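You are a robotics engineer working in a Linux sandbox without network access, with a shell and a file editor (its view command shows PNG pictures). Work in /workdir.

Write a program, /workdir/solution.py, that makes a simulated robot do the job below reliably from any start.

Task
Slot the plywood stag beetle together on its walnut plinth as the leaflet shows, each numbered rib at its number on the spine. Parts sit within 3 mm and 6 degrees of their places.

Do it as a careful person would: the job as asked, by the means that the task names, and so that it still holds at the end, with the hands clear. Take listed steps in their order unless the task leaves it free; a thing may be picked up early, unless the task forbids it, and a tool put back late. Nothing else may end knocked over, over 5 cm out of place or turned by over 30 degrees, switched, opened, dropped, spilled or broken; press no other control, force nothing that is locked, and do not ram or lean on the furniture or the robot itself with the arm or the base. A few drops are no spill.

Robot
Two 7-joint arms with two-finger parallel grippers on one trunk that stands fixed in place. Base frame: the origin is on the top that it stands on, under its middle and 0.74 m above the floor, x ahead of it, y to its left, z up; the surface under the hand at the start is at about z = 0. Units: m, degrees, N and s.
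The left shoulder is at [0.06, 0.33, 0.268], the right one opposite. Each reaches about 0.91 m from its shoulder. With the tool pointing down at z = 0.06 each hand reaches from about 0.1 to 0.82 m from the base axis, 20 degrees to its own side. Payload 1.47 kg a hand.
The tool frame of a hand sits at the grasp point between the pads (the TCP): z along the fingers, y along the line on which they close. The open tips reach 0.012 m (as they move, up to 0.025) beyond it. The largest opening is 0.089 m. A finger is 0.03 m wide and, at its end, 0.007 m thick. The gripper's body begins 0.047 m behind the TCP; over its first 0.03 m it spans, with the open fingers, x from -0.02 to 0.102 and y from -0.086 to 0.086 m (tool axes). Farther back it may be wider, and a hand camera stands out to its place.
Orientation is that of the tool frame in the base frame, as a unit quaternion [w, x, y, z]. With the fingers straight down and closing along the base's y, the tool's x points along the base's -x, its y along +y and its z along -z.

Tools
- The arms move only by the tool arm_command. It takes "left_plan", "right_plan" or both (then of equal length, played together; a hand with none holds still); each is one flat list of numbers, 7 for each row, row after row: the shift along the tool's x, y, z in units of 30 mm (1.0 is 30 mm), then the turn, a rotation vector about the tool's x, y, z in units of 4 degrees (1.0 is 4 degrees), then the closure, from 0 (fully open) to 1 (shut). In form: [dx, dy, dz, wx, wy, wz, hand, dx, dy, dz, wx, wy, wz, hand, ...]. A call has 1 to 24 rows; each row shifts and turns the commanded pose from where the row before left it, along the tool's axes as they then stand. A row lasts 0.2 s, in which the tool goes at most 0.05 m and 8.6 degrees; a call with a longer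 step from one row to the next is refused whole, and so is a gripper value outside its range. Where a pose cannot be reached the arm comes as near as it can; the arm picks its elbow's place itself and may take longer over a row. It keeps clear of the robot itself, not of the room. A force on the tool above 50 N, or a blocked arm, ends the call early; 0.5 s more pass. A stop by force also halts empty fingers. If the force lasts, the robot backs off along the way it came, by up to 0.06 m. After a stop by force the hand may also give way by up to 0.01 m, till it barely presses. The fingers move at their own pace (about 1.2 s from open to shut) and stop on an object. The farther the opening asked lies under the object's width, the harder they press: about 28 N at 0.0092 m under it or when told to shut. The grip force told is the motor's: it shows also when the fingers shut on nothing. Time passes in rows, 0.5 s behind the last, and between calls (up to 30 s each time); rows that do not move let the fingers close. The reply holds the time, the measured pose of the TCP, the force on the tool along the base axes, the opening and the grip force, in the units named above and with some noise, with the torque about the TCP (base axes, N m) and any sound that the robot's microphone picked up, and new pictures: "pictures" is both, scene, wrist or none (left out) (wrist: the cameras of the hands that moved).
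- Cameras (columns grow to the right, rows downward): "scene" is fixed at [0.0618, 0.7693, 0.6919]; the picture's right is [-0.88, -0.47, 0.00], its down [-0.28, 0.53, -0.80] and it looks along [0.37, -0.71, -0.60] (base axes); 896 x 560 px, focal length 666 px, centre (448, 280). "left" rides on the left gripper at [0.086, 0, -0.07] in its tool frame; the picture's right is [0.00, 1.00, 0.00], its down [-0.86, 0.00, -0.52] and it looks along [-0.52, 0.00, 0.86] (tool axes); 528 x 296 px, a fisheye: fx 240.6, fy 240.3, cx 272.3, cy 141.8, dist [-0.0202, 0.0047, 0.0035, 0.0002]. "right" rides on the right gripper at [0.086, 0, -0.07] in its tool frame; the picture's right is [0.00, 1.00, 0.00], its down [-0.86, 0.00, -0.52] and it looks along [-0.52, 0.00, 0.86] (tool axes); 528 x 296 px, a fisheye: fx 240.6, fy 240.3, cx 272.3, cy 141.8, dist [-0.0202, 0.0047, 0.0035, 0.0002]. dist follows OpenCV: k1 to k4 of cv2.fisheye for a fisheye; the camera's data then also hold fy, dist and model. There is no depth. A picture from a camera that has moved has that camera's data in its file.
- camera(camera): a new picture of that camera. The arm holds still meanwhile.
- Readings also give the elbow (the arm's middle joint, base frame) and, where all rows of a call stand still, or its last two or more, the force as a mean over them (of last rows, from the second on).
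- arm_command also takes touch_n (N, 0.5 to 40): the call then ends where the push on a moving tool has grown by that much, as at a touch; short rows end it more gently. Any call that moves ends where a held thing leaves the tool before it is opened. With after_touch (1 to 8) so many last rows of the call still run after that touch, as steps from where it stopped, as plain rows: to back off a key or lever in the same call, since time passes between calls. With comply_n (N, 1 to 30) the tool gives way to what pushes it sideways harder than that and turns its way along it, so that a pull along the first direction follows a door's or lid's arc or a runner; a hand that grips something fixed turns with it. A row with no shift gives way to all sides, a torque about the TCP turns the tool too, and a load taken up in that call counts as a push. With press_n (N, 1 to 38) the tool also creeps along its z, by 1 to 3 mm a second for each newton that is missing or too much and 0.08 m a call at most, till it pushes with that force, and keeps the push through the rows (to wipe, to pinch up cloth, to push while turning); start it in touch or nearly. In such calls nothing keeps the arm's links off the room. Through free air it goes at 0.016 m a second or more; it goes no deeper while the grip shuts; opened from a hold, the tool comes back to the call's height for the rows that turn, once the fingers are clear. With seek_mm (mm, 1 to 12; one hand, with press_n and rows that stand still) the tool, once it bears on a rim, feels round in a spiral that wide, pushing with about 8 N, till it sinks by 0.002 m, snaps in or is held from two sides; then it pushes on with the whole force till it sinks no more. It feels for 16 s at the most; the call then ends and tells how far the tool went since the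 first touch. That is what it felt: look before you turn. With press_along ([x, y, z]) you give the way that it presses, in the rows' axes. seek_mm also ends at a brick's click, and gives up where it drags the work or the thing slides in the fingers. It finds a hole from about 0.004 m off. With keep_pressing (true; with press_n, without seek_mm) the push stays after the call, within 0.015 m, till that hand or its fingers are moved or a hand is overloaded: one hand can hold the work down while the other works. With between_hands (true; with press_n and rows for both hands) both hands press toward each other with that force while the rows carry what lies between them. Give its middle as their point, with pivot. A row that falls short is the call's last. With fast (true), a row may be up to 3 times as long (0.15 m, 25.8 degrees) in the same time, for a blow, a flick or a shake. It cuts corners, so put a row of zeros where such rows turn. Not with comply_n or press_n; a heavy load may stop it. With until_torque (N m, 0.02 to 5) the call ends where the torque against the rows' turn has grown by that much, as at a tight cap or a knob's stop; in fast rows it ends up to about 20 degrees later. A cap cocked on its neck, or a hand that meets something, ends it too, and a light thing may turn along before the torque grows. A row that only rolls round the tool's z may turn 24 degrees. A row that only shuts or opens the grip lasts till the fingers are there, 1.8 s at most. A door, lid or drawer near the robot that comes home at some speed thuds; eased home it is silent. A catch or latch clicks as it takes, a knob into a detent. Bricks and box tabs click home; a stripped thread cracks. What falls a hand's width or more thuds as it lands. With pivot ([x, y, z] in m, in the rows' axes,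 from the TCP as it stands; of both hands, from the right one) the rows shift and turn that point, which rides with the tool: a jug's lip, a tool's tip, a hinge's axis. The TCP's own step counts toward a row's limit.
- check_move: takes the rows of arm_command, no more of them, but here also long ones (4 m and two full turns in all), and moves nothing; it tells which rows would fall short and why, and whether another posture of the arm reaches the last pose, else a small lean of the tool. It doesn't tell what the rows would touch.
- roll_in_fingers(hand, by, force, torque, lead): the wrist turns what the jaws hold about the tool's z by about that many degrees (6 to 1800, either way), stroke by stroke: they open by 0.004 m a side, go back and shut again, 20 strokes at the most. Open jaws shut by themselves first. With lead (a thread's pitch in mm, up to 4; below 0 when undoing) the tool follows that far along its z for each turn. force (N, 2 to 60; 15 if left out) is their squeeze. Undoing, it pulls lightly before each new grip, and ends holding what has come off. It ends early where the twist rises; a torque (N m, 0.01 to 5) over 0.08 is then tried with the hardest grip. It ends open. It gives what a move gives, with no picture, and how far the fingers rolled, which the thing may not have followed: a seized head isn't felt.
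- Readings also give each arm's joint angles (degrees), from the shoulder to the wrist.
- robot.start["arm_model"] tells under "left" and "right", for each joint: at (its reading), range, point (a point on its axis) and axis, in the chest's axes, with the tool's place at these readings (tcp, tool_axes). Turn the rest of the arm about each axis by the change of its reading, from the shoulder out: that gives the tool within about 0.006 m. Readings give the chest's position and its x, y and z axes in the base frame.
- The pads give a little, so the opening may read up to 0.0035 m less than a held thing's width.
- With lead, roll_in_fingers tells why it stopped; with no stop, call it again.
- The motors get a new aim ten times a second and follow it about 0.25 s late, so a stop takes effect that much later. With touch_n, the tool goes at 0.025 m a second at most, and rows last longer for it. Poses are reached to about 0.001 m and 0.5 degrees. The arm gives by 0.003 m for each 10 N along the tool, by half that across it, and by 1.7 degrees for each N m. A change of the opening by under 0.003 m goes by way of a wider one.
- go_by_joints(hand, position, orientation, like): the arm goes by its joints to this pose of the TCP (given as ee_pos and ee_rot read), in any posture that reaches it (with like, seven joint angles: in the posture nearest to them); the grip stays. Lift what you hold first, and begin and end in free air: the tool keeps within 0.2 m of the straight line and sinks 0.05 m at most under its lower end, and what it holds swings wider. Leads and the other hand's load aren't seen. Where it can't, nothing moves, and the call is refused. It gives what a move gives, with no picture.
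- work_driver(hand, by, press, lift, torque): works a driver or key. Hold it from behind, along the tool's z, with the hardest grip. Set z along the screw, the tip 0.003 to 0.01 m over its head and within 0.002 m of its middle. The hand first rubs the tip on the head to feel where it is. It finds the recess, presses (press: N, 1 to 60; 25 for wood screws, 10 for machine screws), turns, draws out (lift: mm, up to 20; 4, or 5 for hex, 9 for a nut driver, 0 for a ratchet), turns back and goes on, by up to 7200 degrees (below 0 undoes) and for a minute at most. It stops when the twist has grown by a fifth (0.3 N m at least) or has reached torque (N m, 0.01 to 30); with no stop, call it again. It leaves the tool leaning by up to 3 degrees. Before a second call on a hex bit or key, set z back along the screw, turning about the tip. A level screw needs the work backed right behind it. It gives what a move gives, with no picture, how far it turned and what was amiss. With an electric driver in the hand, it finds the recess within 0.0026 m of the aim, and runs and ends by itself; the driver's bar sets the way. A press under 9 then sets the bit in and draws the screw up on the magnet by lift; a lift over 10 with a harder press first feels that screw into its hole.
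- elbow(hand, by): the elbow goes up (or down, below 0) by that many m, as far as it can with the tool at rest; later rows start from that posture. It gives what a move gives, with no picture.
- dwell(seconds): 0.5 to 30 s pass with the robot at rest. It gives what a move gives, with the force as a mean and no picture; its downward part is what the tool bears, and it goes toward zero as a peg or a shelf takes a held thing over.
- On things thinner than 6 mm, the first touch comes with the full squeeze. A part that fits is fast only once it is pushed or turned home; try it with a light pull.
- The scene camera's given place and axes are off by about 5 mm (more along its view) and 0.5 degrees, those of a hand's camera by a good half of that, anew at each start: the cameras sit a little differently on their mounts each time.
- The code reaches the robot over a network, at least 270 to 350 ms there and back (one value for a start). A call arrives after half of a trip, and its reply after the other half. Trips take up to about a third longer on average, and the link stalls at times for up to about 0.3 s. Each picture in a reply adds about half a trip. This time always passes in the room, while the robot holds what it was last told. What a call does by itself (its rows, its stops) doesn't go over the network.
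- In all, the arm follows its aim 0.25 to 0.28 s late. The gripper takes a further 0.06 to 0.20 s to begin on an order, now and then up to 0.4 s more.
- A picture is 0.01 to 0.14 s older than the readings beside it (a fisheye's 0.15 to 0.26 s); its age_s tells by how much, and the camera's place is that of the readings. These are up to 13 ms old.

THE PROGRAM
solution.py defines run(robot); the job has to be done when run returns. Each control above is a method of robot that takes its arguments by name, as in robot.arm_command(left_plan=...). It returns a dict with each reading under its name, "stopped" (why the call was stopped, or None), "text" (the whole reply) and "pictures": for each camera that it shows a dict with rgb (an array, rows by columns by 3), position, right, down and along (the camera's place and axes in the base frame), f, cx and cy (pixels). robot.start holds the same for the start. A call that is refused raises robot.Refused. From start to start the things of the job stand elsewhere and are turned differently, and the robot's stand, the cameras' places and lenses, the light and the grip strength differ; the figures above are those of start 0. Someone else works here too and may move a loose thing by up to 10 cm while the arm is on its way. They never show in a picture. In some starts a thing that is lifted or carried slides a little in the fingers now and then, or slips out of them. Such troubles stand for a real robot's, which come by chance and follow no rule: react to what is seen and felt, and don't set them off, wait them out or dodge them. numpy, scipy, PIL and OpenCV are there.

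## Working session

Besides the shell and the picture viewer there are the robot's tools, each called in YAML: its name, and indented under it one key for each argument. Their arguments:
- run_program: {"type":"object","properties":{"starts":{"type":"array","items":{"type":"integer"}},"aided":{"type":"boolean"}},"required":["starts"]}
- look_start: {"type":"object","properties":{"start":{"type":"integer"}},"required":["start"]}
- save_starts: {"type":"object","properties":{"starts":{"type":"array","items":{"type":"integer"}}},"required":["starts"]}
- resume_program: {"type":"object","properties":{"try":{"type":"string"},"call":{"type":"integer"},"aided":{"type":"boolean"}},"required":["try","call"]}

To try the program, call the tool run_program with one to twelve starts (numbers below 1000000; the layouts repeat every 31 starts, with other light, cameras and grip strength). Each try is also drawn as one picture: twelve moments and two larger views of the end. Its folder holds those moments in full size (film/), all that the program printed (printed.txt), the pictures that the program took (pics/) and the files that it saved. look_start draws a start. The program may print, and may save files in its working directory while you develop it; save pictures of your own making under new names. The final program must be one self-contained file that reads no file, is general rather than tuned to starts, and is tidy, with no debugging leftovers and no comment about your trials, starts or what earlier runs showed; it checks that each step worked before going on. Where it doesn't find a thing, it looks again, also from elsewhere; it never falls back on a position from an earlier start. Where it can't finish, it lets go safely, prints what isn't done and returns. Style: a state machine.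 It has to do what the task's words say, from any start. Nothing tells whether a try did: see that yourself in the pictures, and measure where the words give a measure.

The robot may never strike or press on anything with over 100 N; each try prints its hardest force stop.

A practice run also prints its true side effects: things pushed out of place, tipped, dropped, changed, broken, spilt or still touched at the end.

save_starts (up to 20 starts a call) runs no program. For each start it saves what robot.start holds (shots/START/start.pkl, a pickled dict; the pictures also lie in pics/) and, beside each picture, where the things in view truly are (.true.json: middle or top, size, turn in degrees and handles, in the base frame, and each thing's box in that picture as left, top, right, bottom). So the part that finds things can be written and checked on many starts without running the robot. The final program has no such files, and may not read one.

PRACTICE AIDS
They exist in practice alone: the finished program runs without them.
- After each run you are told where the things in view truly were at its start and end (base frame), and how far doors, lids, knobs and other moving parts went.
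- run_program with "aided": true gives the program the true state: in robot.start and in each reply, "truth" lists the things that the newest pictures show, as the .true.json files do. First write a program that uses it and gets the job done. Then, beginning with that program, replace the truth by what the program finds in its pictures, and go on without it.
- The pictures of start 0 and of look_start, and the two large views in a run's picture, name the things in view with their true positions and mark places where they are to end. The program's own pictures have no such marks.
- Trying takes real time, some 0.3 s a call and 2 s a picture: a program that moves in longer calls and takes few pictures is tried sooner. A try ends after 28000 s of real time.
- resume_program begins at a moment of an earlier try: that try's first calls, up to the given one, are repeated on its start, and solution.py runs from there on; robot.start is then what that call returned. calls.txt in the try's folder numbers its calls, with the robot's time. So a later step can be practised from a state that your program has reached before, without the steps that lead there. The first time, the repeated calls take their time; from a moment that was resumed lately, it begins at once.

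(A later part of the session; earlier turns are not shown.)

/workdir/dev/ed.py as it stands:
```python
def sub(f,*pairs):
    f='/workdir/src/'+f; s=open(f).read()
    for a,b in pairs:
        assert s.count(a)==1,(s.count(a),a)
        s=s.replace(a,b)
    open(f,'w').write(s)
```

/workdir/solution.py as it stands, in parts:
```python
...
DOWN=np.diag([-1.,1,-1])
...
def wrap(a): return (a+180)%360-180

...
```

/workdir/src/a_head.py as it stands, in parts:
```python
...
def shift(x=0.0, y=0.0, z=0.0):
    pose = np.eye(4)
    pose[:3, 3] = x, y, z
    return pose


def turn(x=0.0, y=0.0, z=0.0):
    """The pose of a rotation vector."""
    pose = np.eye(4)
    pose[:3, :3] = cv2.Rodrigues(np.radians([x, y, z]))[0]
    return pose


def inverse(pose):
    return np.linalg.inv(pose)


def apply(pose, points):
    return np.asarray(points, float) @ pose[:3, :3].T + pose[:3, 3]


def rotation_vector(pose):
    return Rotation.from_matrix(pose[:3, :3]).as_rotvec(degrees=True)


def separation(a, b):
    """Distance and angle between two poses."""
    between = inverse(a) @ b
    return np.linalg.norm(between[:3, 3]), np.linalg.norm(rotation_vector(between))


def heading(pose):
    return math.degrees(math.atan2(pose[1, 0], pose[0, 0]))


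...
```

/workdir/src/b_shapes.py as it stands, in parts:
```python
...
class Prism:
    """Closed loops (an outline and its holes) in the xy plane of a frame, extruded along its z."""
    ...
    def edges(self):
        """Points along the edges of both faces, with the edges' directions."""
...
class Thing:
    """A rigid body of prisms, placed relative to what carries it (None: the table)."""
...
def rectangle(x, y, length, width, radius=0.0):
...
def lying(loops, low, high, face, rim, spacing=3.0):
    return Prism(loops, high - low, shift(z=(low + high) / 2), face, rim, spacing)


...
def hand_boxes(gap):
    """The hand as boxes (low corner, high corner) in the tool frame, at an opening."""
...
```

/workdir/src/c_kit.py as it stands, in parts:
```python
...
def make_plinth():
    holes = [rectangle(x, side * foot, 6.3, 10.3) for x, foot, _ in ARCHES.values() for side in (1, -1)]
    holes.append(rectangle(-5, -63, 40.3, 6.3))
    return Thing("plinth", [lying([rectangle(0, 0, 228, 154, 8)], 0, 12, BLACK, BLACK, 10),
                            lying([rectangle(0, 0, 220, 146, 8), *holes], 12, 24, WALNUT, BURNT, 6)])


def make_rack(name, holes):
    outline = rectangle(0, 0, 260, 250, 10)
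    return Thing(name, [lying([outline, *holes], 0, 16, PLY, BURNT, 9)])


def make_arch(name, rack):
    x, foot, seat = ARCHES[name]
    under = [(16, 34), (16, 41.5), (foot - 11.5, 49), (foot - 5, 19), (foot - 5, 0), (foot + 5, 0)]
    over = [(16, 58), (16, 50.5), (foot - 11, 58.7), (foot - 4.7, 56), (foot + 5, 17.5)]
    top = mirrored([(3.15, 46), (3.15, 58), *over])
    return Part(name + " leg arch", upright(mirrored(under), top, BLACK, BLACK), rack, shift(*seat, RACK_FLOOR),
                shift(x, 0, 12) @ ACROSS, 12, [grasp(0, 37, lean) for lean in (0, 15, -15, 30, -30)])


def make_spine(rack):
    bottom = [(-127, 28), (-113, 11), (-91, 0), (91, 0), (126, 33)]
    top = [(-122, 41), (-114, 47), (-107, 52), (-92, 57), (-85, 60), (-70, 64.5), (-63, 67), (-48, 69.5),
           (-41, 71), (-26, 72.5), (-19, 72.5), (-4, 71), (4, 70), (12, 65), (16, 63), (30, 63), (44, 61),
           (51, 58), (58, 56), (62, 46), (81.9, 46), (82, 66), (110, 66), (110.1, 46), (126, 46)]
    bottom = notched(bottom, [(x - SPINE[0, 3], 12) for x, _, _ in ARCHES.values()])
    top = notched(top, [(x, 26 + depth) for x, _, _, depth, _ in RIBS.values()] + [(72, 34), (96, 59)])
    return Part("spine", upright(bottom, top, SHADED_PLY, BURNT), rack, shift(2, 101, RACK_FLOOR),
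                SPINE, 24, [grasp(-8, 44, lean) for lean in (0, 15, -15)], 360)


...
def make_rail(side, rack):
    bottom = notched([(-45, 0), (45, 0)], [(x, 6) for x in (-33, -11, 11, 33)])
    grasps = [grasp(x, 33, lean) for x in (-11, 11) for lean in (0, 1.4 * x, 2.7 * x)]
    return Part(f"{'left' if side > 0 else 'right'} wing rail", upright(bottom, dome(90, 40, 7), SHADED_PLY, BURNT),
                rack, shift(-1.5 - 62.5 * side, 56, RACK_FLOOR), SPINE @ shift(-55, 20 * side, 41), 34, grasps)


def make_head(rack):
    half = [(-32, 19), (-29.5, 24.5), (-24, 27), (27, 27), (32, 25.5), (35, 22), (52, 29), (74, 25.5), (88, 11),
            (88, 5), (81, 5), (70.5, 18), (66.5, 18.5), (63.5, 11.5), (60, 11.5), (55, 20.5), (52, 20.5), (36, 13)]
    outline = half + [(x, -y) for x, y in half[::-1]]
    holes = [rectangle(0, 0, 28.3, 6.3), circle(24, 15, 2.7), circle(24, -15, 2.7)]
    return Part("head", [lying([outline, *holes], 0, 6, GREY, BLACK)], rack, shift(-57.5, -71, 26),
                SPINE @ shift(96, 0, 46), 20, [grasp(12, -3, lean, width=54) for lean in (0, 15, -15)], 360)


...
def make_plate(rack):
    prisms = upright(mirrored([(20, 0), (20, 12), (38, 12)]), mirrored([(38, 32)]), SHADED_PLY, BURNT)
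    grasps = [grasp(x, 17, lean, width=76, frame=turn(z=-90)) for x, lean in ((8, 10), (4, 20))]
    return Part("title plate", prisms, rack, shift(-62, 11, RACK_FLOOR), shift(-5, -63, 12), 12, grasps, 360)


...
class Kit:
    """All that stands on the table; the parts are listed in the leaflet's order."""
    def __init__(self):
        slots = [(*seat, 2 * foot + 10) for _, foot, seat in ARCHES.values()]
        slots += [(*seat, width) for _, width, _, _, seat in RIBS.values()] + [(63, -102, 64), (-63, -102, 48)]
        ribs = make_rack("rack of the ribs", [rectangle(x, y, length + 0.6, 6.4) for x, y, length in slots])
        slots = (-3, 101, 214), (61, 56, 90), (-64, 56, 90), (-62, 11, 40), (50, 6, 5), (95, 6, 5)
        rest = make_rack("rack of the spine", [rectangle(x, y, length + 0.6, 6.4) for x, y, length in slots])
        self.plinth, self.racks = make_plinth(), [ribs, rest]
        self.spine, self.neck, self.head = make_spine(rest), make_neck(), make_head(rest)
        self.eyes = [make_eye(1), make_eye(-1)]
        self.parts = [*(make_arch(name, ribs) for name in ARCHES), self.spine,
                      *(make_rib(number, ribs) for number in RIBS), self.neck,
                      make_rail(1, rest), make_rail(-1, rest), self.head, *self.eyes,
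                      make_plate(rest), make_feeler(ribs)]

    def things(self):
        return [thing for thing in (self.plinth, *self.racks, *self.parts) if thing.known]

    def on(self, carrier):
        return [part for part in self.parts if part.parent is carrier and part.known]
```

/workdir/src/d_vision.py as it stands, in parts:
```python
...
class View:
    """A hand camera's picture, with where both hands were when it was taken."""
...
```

View /workdir/pics/a.png

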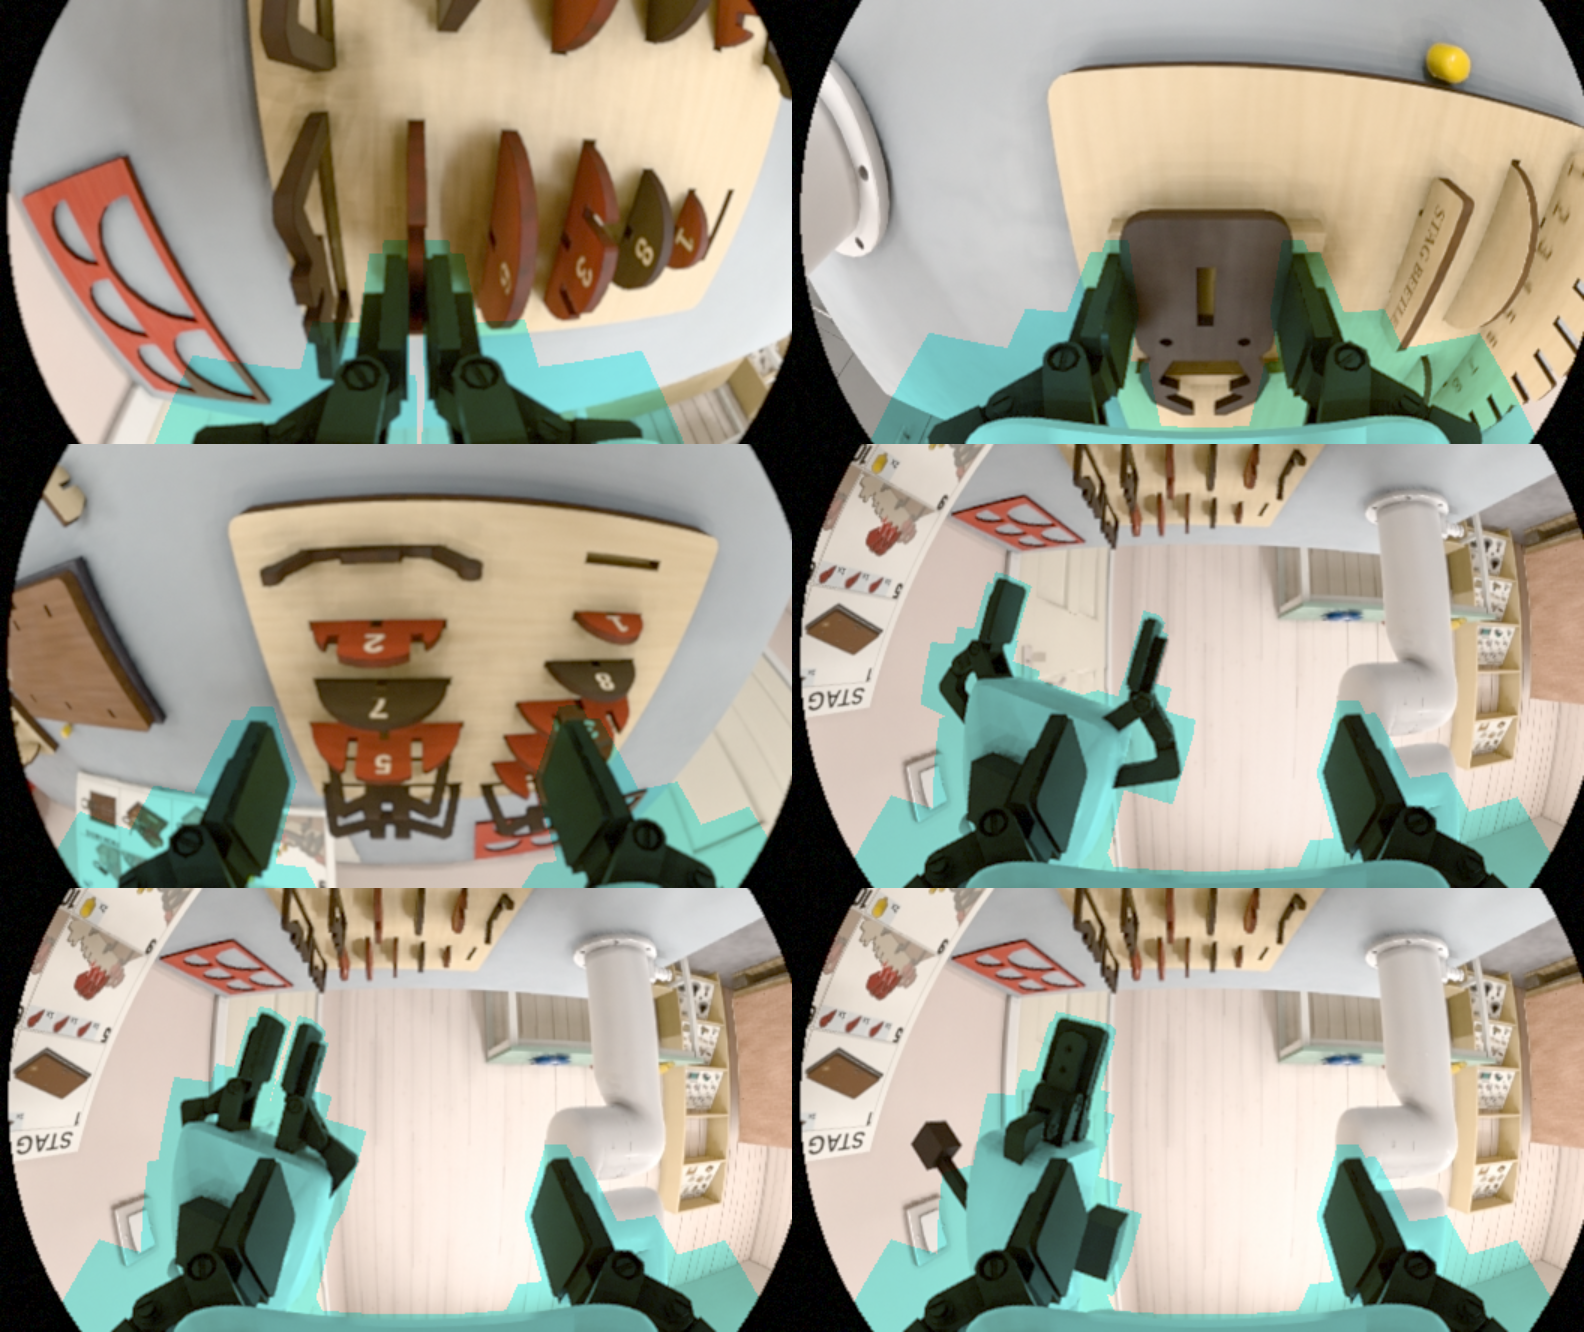

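```bash
cd /workdir/dev && python - <<'E'
from ed import sub
sub('c_kit.py',("shift(-57.5, -71, 26)","shift(-58, -72, 26)"),("shift(2, 101,","shift(2, 100,"),("shift(-1.5 - 62.5 * side, 56,","shift(-62 * side, 55,"),("shift(-62, 11,","shift(-62, 10,"),
("(-3, 101, 214), (61, 56, 90), (-64, 56, 90), (-62, 11, 40), (50, 6, 5), (95, 6, 5)","(-3, 100, 214), (62, 55, 90), (-62, 55, 90), (-62, 10, 40), (50, 5, 5), (95, 5, 5)"),
('''    outline = rectangle(0, 0, 260, 250, 10)
    return Thing(name, [lying([outline, *holes], 0, 16, PLY, BURNT, 9)])''','''    """Its slots, blurred by shadows, are drawn but not used as edges."""
    outline = rectangle(0, 0, 260, 250, 10)
    rack = Thing(name, [lying([outline], 0, 16, PLY, BURNT, 6)])
    rack.prisms = [lying([outline, *holes], 0, 16, PLY, BURNT)]
    return rack'''),
('''def make_arch(''','''def make_leaflet():
    """The board that leans back from its foot, which runs along y."""
    return Thing("leaflet", [Prism([rectangle(155, 0, 310, 434)], 3, turn(y=-61), PAPER, PAPER, 12)])


def make_arch('''),
("self.plinth, self.racks = make_plinth(), [ribs, rest]","self.plinth, self.racks, self.leaflet = make_plinth(), [ribs, rest], make_leaflet()"),
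("(self.plinth, *self.racks, *self.parts)","(self.plinth, *self.racks, self.leaflet, *self.parts)"))
E
cat > ../src/f_reach.py <<'E'
# ---------------------------------------------------------------- reach and clearance

UPPER_ARM, FOREARM, WRIST = np.array([52.5, 0, 293]), np.array([-77.5, 0, 342.5]), np.array([-76, 0, 246.8])
JOINT_RANGE = np.array([(-175, 175), (-116, 118), (-175, 175), (-3, 181), (-175, 175), (-95, 178), (-175, 175)])
FARTHEST = 690   # nothing of the robot goes farther ahead than this
MAST_RADIUS = 75
# balls (x, y, z, radius) that cover the hand, in the tool frame; the fingers' depend on the opening
HAND_BALLS = [(0, 0, -165, 45), (-8, 0, -105, 58), (0, 0, -65, 45), (92, 0, -82, 22), (60, 0, -125, 15)]


def spin(angles, i, j):
    """Rotation matrices that turn axis i toward axis j."""
    angles = np.radians(angles)
    matrix = np.zeros(np.shape(angles) + (3, 3))
    matrix[..., 3 - i - j, 3 - i - j] = 1
    matrix[..., i, i] = matrix[..., j, j] = np.cos(angles)
    matrix[..., j, i], matrix[..., i, j] = np.sin(angles), -np.sin(angles)
    return matrix


def about_z(angles):
    return spin(angles, 0, 1)


def about_y(angles):
    return spin(angles, 2, 0)


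def box_distance(points, low, high):
    """Signed distance of points from a box."""
    outside = np.maximum(low - points, points - high)
    return np.linalg.norm(np.maximum(outside, 0), axis=-1) + np.minimum(outside.max(-1), 0)


def distance_to(things, points):
    """Distance of points from the table and from the boxes around the things."""
    distances = [box_distance(apply(inverse(thing.pose @ prism.frame), points), prism.low, prism.high)
                 for thing in things for prism in thing.prisms]
    return np.min([points[..., 2], *distances], axis=0)


def ball_gap(a, b):
    """The least distance between two sets of balls."""
    a, b = a.reshape(-1, 1, 4), b.reshape(1, -1, 4)
    return (np.linalg.norm(a[..., :3] - b[..., :3], axis=-1) - a[..., 3] - b[..., 3]).min()


def hand_clearance(tool, gap, things):
    """How near the hand comes to the things as it sinks straight down to a pose."""
    boxes = hand_boxes(round(gap))
    corners = np.array([(x[0], y[1], z[2]) for box in boxes for x in box for y in box for z in box])
    clearance = distance_to([t for t in things if not isinstance(t, Part)], apply(tool, corners)).min()
    points = np.vstack([apply(thing.pose, thing.points) for thing in things])
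    points = points[np.linalg.norm(points[:, :2] - tool[:2, 3], axis=1) < 170]
    points = np.vstack([points - (0, 0, rise) for rise in (0, 10, 25, 45)])
    points = points[points[:, 2] > apply(tool, corners)[:, 2].min() - 10]
    distances = box_distance(apply(inverse(tool), points)[:, None], boxes[:, 0], boxes[:, 1])
    return min(clearance, distances.min(initial=10))


class Linkage:
    """The kinematics of one arm; side is 1 for the left and -1 for the right."""

    def __init__(self, side):
        self.shoulder = np.array([60, 330 * side, 268])
        self.signs = np.array([-side, 1, -side, 1, -side, 1, -side])

    def balls(self, joints, hand):
        """Balls that cover the arm in these postures, hand (given in the tool frame) last."""
        q = np.atleast_2d(joints) * self.signs
        upper = about_z(q[:, 0]) @ about_y(q[:, 1]) @ about_z(q[:, 2])
        fore = upper @ about_y(q[:, 3])
        last = fore @ about_z(q[:, 4]) @ about_y(q[:, 5])
        elbow = self.shoulder + upper @ UPPER_ARM
        wrist = elbow + fore @ FOREARM
        links = [(self.shoulder + 0 * elbow, about_z(q[:, 0]), [(0, 0, z, 60) for z in (-240, -180, -120, -60)]),
                 (self.shoulder + 0 * elbow, upper, [(0, 0, 0, 100), (0, 0, 90, 95), (10, 0, 190, 70), (52, 0, 293, 95)]),
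                 (elbow, fore, [(-60, 0, 70, 85), (-77, 0, 160, 55), (-77, 0, 250, 65), (-77, 0, 342, 70)]),
                 (wrist, last, [(-76, 0, 20, 55)]),
                 (wrist + last @ WRIST, last @ about_z(q[:, 6] + 180), hand)]
        radii = np.concatenate([np.array(balls)[:, 3] for _, _, balls in links])
        centres = np.hstack([origin[:, None] + np.array(balls)[:, :3] @ axes.transpose(0, 2, 1)
                             for origin, axes, balls in links])
        return np.dstack([centres, np.broadcast_to(radii, centres.shape[:2])])

    def solutions(self, tool):
        """All postures that reach a pose well within the joints' ranges, for each degree of the last joint."""
        q7 = np.arange(-170.0, 171)
        last = tool[:3, :3] @ about_z(-q7 - 180)
        back = np.einsum("nji,nj->ni", last, self.shoulder - tool[:3, 3] + last @ WRIST)
        a, b = np.linalg.norm(UPPER_ARM), np.linalg.norm(FOREARM)
        found = []
        with np.errstate(invalid="ignore"):
            q4 = np.degrees(np.arccos(((back ** 2).sum(1) - a * a - b * b) / (2 * a * b))
                            + math.atan2(*UPPER_ARM[::2]) - math.atan2(*FOREARM[::2]))
            seen = -(about_y(-q4) @ UPPER_ARM + FOREARM)
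            for branch in (1, -1):
                q6 = np.degrees(branch * np.arccos(seen[:, 2] / np.hypot(back[:, 0], back[:, 2]))
                                - np.arctan2(back[:, 0], back[:, 2]))
                turned = np.einsum("nij,nj->ni", about_y(q6), back)
                q5 = np.degrees(np.arctan2(0, seen[:, 0]) - np.arctan2(turned[:, 1], turned[:, 0]))
                upper = last @ about_y(-q6) @ about_z(-q5) @ about_y(-q4)
                for s in (1, -1):
                    first = np.degrees([np.arctan2(s * upper[:, 1, 2], s * upper[:, 0, 2]), s * np.arccos(upper[:, 2, 2]),
                                        np.arctan2(s * upper[:, 2, 1], -s * upper[:, 2, 0])])
                    found.append(np.c_[first.T, q4, wrap(q5), wrap(q6), q7] * self.signs)
            found = np.vstack(found)
            return found[((found > JOINT_RANGE[:, 0] + 4) & (found < JOINT_RANGE[:, 1] - 4)).all(1)]

    def nearest(self, tool, joints):
        found = self.solutions(tool)
        return found[((found - joints) ** 2).sum(1).argmin()] if len(found) else None

    def best(self, tool):
        """The most natural posture (elbow up, far from the joints' ends) and how awkward it is."""
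        found = self.solutions(tool)
        found = found[(np.abs(found[:, [0, 2, 4]]) < (130, 45, 115)).all(1)]
        if not len(found):
            return None, np.inf
        slack = np.minimum(found - JOINT_RANGE[:, 0], JOINT_RANGE[:, 1] - found)
        cost = (found[:, 2] / 15) ** 2 + (found[:, 4] / 120) ** 2 + (np.clip(16 - slack, 0, None) ** 2).sum(1) / 60
        return found[cost.argmin()], cost.min()


E
cat > ../src/g_arm.py <<'E'
# ---------------------------------------------------------------- the arms

class Trouble(Exception):
    """A step did not work out."""


def raised(pose, height):
    """The pose, lifted to a height if it is lower."""
    return shift(z=max(height - pose[2, 3], 0)) @ pose


def viewpoint(target, distance, azimuth, elevation):
    """The tool pose from which the camera sees the target along this direction, clear of the fingers."""
    camera = turn(z=azimuth) @ turn(y=elevation - 67) @ DOWN @ CAMERA_MOUNT
    camera[:3, 3] = apply(shift(*target) @ turn(z=azimuth) @ turn(y=elevation), (-distance, 0, 0))
    return camera @ inverse(CAMERA_MOUNT)


class Camera:
    """Where a hand camera sits on its hand."""

    def __init__(self):
        self.local, self.middle = CAMERA_MOUNT, np.zeros(3)


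class Arm:
    known = True

    def __init__(self, robot, kit, name):
        self.robot, self.kit, self.name = robot, kit, name
        self.side = 1 if name == "left" else -1
        self.linkage, self.camera, self.other = Linkage(self.side), Camera(), None
        self.read(robot.start)
        self.aim, self.closure = self.pose, 0.0

    def read(self, reply):
        w, *xyz = reply[self.name + "_ee_rot"]
        self.pose = shift(*1000 * np.array(reply[self.name + "_ee_pos"]))
        self.pose[:3, :3] = Rotation.from_quat([*xyz, w]).as_matrix()
        self.joints = np.array(reply[self.name + "_joint angles"])
        self.gap = 1000 * reply[self.name + "_grip_width"]
        self.force = np.array(reply.get(self.name + "_mean force") or reply[self.name + "_force"])

    def call(self, control, **arguments):
        reply = getattr(self.robot, control)(**arguments)
        self.read(reply)
        self.other.read(reply)
        return reply

    # ---- moves by rows

    def follow(self, poses, **options):
        """One row to each pose. Returns the last reply."""
        for first in range(0, len(poses), 24):
            plan = []
            for pose in poses[first:first + 24]:
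                step = inverse(self.aim) @ pose
                plan += [*step[:3, 3] / 30, *rotation_vector(step) / 4, self.closure]
                self.aim = pose
            reply = self.call("arm_command", **{self.name + "_plan": [float(v) for v in plan]}, **options)
            if reply["stopped"] or "press_n" in options or separation(self.aim, self.pose)[0] > 8:
                self.aim = self.pose
                break
        return reply

    def move(self, *legs, **options):
        """Straight legs, each (pose, mm a row). Returns whether the hand got to their end."""
        poses = [self.aim]
        for target, pace in legs:
            start = poses[-1]
            distance, angle = separation(start, target)
            rows = max(1, math.ceil(distance / pace), math.ceil(angle / 7))
            way, twist = target[:3, 3] - start[:3, 3], rotation_vector(inverse(start) @ target)
            poses += [shift(*way * k / rows) @ start @ turn(*twist * k / rows) for k in range(1, rows + 1)]
        stopped = self.follow(poses[1:], **options)["stopped"]
        return not stopped and separation(poses[-1], self.pose)[0] < 8

    def set_gap(self, gap):
        closure = float(np.interp(gap, (0, 5.9, 18.1, 44.1, 61.9, 88.9), (1, 0.93, 0.8, 0.5, 0.3, 0)))
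        if closure != self.closure:
            self.closure = closure
            self.follow([self.aim])

    def press(self, force, **options):
        """Sinks straight down until the hand pushes with this force."""
        down = [float(v) for v in -self.aim[2, :3]]
        return self.follow([self.aim] * 2, press_n=force, press_along=down, **options)

    def picture(self):
        picture = self.follow([self.aim], pictures="wrist")["pictures"][self.name]
        axes = np.array([picture["right"], picture["down"], picture["along"]]).T
        self.pose = self.pose.copy()
        self.pose[:3, :3] = Rotation.from_matrix(axes @ CAMERA_MOUNT[:3, :3].T).as_matrix()
        return View(self, picture, [(arm.pose, arm.gap) for arm in (self, self.other)])

    # ---- free moves

    def balls(self, joints):
        """Balls that cover the arm and what it holds."""
        hand = HAND_BALLS + [(0, side * (self.gap / 2 + out), z, radius)
                             for side in (1, -1) for out, z, radius in ((4, 8, 19), (20, -38, 28))]
        for part in self.kit.on(self):
            hand += [(*point, 4) for point in apply(part.local, part.points[::12])]
        return self.linkage.balls(joints, hand + [(0, 0, 0, 0)])

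    def room(self, joints, things):
        """The least distance of the arm in these postures from the things and the robot's fixed parts."""
        balls = self.balls(joints)[:, 9:].reshape(-1, 4)
        centres, radii = balls[:, :3], balls[:, 3]
        columns = np.array([(60, side * 330, z, 60) for side in (1, -1) for z in range(0, 300, 40)])
        fixed = np.minimum(FARTHEST - centres[:, 0], np.hypot(*centres.T[:2]) - MAST_RADIUS)
        return min((np.minimum(fixed, distance_to(things, centres)) - radii).min(), ball_gap(balls, columns))

    def posture(self, tool):
        """The posture in which to reach a pose and how awkward it is (None and infinite if out of reach)."""
        joints, cost = self.linkage.best(tool)
        if joints is None:
            return None, np.inf
        balls = self.linkage.balls(joints, HAND_BALLS)[0, 9:]
        columns = np.array([(60, side * 330, z, 62) for side in (1, -1) for z in range(0, 300, 40)])
        shoulder = np.array([(*self.other.linkage.shoulder + (0, 0, z), 90) for z in (0, 90)])
        leaflet = [self.kit.leaflet] if self.kit.leaflet.known else []
        free = np.minimum(FARTHEST - balls[:, 0], np.hypot(*balls.T[:2]) - MAST_RADIUS)
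        free = (np.minimum(free, distance_to(leaflet, balls[:, :3])) - balls[:, 3]).min()
        free = min(free, ball_gap(balls, columns), ball_gap(balls, shoulder))
        return (joints, cost + max(25 - free, 0) / 8) if free > 3 else (None, np.inf)

    def route(self, target, joints):
        """A clear way: straight up, swings through these (pose, posture) stations, and straight down."""
        things = [thing for thing in self.kit.things() if not isinstance(thing.parent, Arm)]
        for height, detour in ((0, 0), (150, 0), (190, 0), (240, 0), (280, 0), (250, 1), (330, 0), (330, 1)):
            poses = [raised(self.aim, height), raised(target, height)]
            postures = [self.linkage.nearest(poses[0], self.joints), self.linkage.nearest(poses[1], joints)]
            if poses[0][2, 3] == self.aim[2, 3]:
                postures[0] = self.joints
            if any(posture is None for posture in postures):
                continue
            if detour:
                poses.insert(1, self.detour(np.mean(postures, axis=0), height))
                postures.insert(1, self.linkage.nearest(poses[1], np.mean(postures, axis=0)))
            swings = [np.linspace(a, b, 2 + int(np.abs(a - b).max() / 3)) for a, b in zip(postures, postures[1:])]
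            if all(self.room(swing[1:-1], things) > 12 if len(swing) > 2 else True for swing in swings) and all(map(self.direct, swings)):
                return list(zip(poses, postures)), np.vstack([*swings, joints])
        raise Trouble(f"the {self.name} arm finds no clear way")

    def detour(self, joints, height):
        """A pose with the hand upright in the middle of the reach, toward where this posture points."""
        q = joints * self.linkage.signs
        return (shift(*self.linkage.shoulder[:2], height) @ turn(z=q[0] + q[2]) @ shift(x=330)
                @ turn(z=180 - q[6]) @ DOWN)

    def direct(self, swing):
        """Whether the tool keeps near enough to the straight line for the robot to take this very swing."""
        track = self.balls(swing)[:, -1, :3]
        stray = np.linalg.norm(track - np.linspace(track[0], track[-1], len(track)), axis=1).max()
        return stray < 170 and track[:, 2].min() > min(track[0, 2], track[-1, 2]) - 40

    def go(self, target, joints=None, spare=35):
        """Takes the hand to a pose around all that is known, and the other arm out of its way."""
        joints = self.posture(target)[0] if joints is None else joints
        if joints is None:
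            raise Trouble(f"the {self.name} arm cannot reach there")
        stations, postures = self.route(target, joints)
        swept = self.balls(postures)[:, 7:]
        if ball_gap(swept, self.other.balls(self.other.joints)[:, 6:]) < spare:
            self.other.make_way(swept, spare)
        arrived = separation(self.aim, stations[0][0])[0] < 1 or self.move((stations[0][0], 30))
        for pose, posture in stations[1:]:
            arrived = arrived and self.swing(pose, posture)
        if not (arrived and (separation(self.aim, target)[0] < 1 or self.move((target, 25)))):
            raise Trouble(f"the {self.name} arm was stopped on its way")

    def swing(self, pose, joints):
        x, y, z, w = Rotation.from_matrix(pose[:3, :3]).as_quat().tolist()
        reply = self.call("go_by_joints", hand=self.name, position=(pose[:3, 3] / 1000).tolist(),
                          orientation=[w, x, y, z], like=joints.tolist())
        self.aim = self.pose if reply["stopped"] else pose
        return not reply["stopped"]

    def make_way(self, swept, spare):
        """Parks the arm toward its own side, clear of the balls that the other arm will sweep."""
        parks = []
        for azimuth, radius in ((45, 280), (75, 280), (75, 380), (100, 400), (20, 400)):
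            pose = (shift(*self.linkage.shoulder[:2], 330) @ turn(z=azimuth * self.side) @ shift(x=radius)
                    @ turn(z=180) @ DOWN)
            joints = self.linkage.best(pose)[0]
            parks.append((min(ball_gap(swept, self.balls(joints)[:, 6:]), spare + 30), pose, joints))
        gap, pose, joints = max(parks, key=lambda park: park[0])
        if gap < 0:
            raise Trouble("the arms would meet")
        self.go(pose, joints, spare=-np.inf)

    def look(self, target, distance, azimuths, elevation):
        """A picture of a point, along the most convenient of these directions."""
        options = []
        for azimuth in azimuths:
            pose = viewpoint(target, distance, azimuth, elevation)
            joints, cost = self.posture(pose)
            if joints is not None:
                options.append((cost + np.abs(joints - self.joints).max() / 40, pose, joints))
        if not options:
            raise Trouble(f"the {self.name} arm cannot look there")
        self.go(*min(options, key=lambda option: option[0])[1:])
        return self.picture()


E
cat > rec.py <<'E'


# ---- dev only: recorder
import pickle, time, traceback
np.set_printoptions(suppress=True, precision=2, linewidth=200)
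VIEWS = []
_view_init = View.__init__
def _rec_init(self, arm, picture, hands):
    _view_init(self, arm, picture, hands)
    k = arm.kit
    state = {t.name: (getattr(t.parent, 'name', None), t.local) for t in (k.plinth, *k.racks, k.leaflet, *k.parts)}
    VIEWS.append(dict(picture={n: picture[n] for n in ('rgb', 'f', 'fy', 'cx', 'cy', 'dist')}, hand=arm.name, hands=hands, tag=TAG[0], state=state,
                      cams={a.name: a.camera.local for a in (arm, arm.other)}, truth=LAST[0].get('truth'), call=CALLS[0]))
View.__init__ = _rec_init
TAG = ['']; LAST = [None]; CALLS = [0]; LOG = open('log.txt', 'w')
_call = Arm.call
def _rec_call(self, control, **a):
    try:
        r = _call(self, control, **a)
    except self.robot.Refused as e:
        print('   REFUSED', control, e, a, file=LOG, flush=True); raise
    LAST[0] = r; CALLS[0] += 1
    extra = [l for l in r['text'].split('\n') if not l.startswith(('left_', 'right_', 'chest', 'time', 'left joints', 'right joints', 'picture'))]
    opts = {k: v for k, v in a.items() if k in ('touch_n', 'press_n', 'seek_mm', 'comply_n', 'pictures')}
    print('   #%d t=%.0f %s %s %s at' % (CALLS[0], r['time'], self.name[0], 'go' if control[0] == 'g' else 'r%d' % (len(a.get(self.name + '_plan', [])) // 7), opts or ''),
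          self.pose[:3, 3].round(1), 'err', ((self.pose - self.aim)[:3, 3] if control[0] != 'g' else self.pose[:3, 3] - 1000 * np.array(a['position'])).round(1),
          'F', self.force.round(1), 'gap %.1f' % self.gap, self.joints.round() if control[0] == 'g' else '', *extra, file=LOG, flush=True)
    return r
Arm.call = _rec_call
def dump():
    pickle.dump(VIEWS, open('views.pkl', 'wb'))
E
cat > e8.py <<'E'
def run(robot):
    kit=Kit(); L,R=Arm(robot,kit,'left'),Arm(robot,kit,'right'); L.other,R.other=R,L
    T={}
    def note():
        for t in LAST[0].get('truth') or []: T.setdefault(t['name'],shift(t['centre'][0]*1000,t['centre'][1]*1000)@turn(z=t['yaw']))
    try:
        TAG[0]='survey'
        for a in (L,R):
            for x,y in((490,170),(310,450)):
                a.look((x,y*a.side,0),430,[180],98); note()
        kit.plinth.local=T['walnut plinth']; kit.racks[0].local=T['wide leg arch']@shift(-63,-98); kit.racks[1].local=T['spine piece']@shift(-2,-100)
        kit.leaflet.local=shift(500,kit.racks[0].local[1,3]-330)
        TAG[0]='cal'
        for a in (R,L):
            c=kit.plinth.centre; out=math.degrees(math.atan2(*(c-a.linkage.shoulder)[1::-1]))
            for az,el,d in((out+100,55,230),(out+180,85,200),(out-100,55,230)):
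                try: a.look(c,d,[az,az+20,az-20],el)
                except Trouble as e: print(a.name,az-out,e)
        TAG[0]='neck'
        n=T['neck piece']
        try: L.look(n[:3,3]+(0,0,12),170,[heading(n)+s for s in(90,-90,60,-60,120,-120)],55)
        except Trouble as e: print('neck',e)
    finally: dump()
E
cd .. && cat src/*.py dev/rec.py dev/e8.py > solution.py && python -c "import solution"
```

```text
(no output)
```

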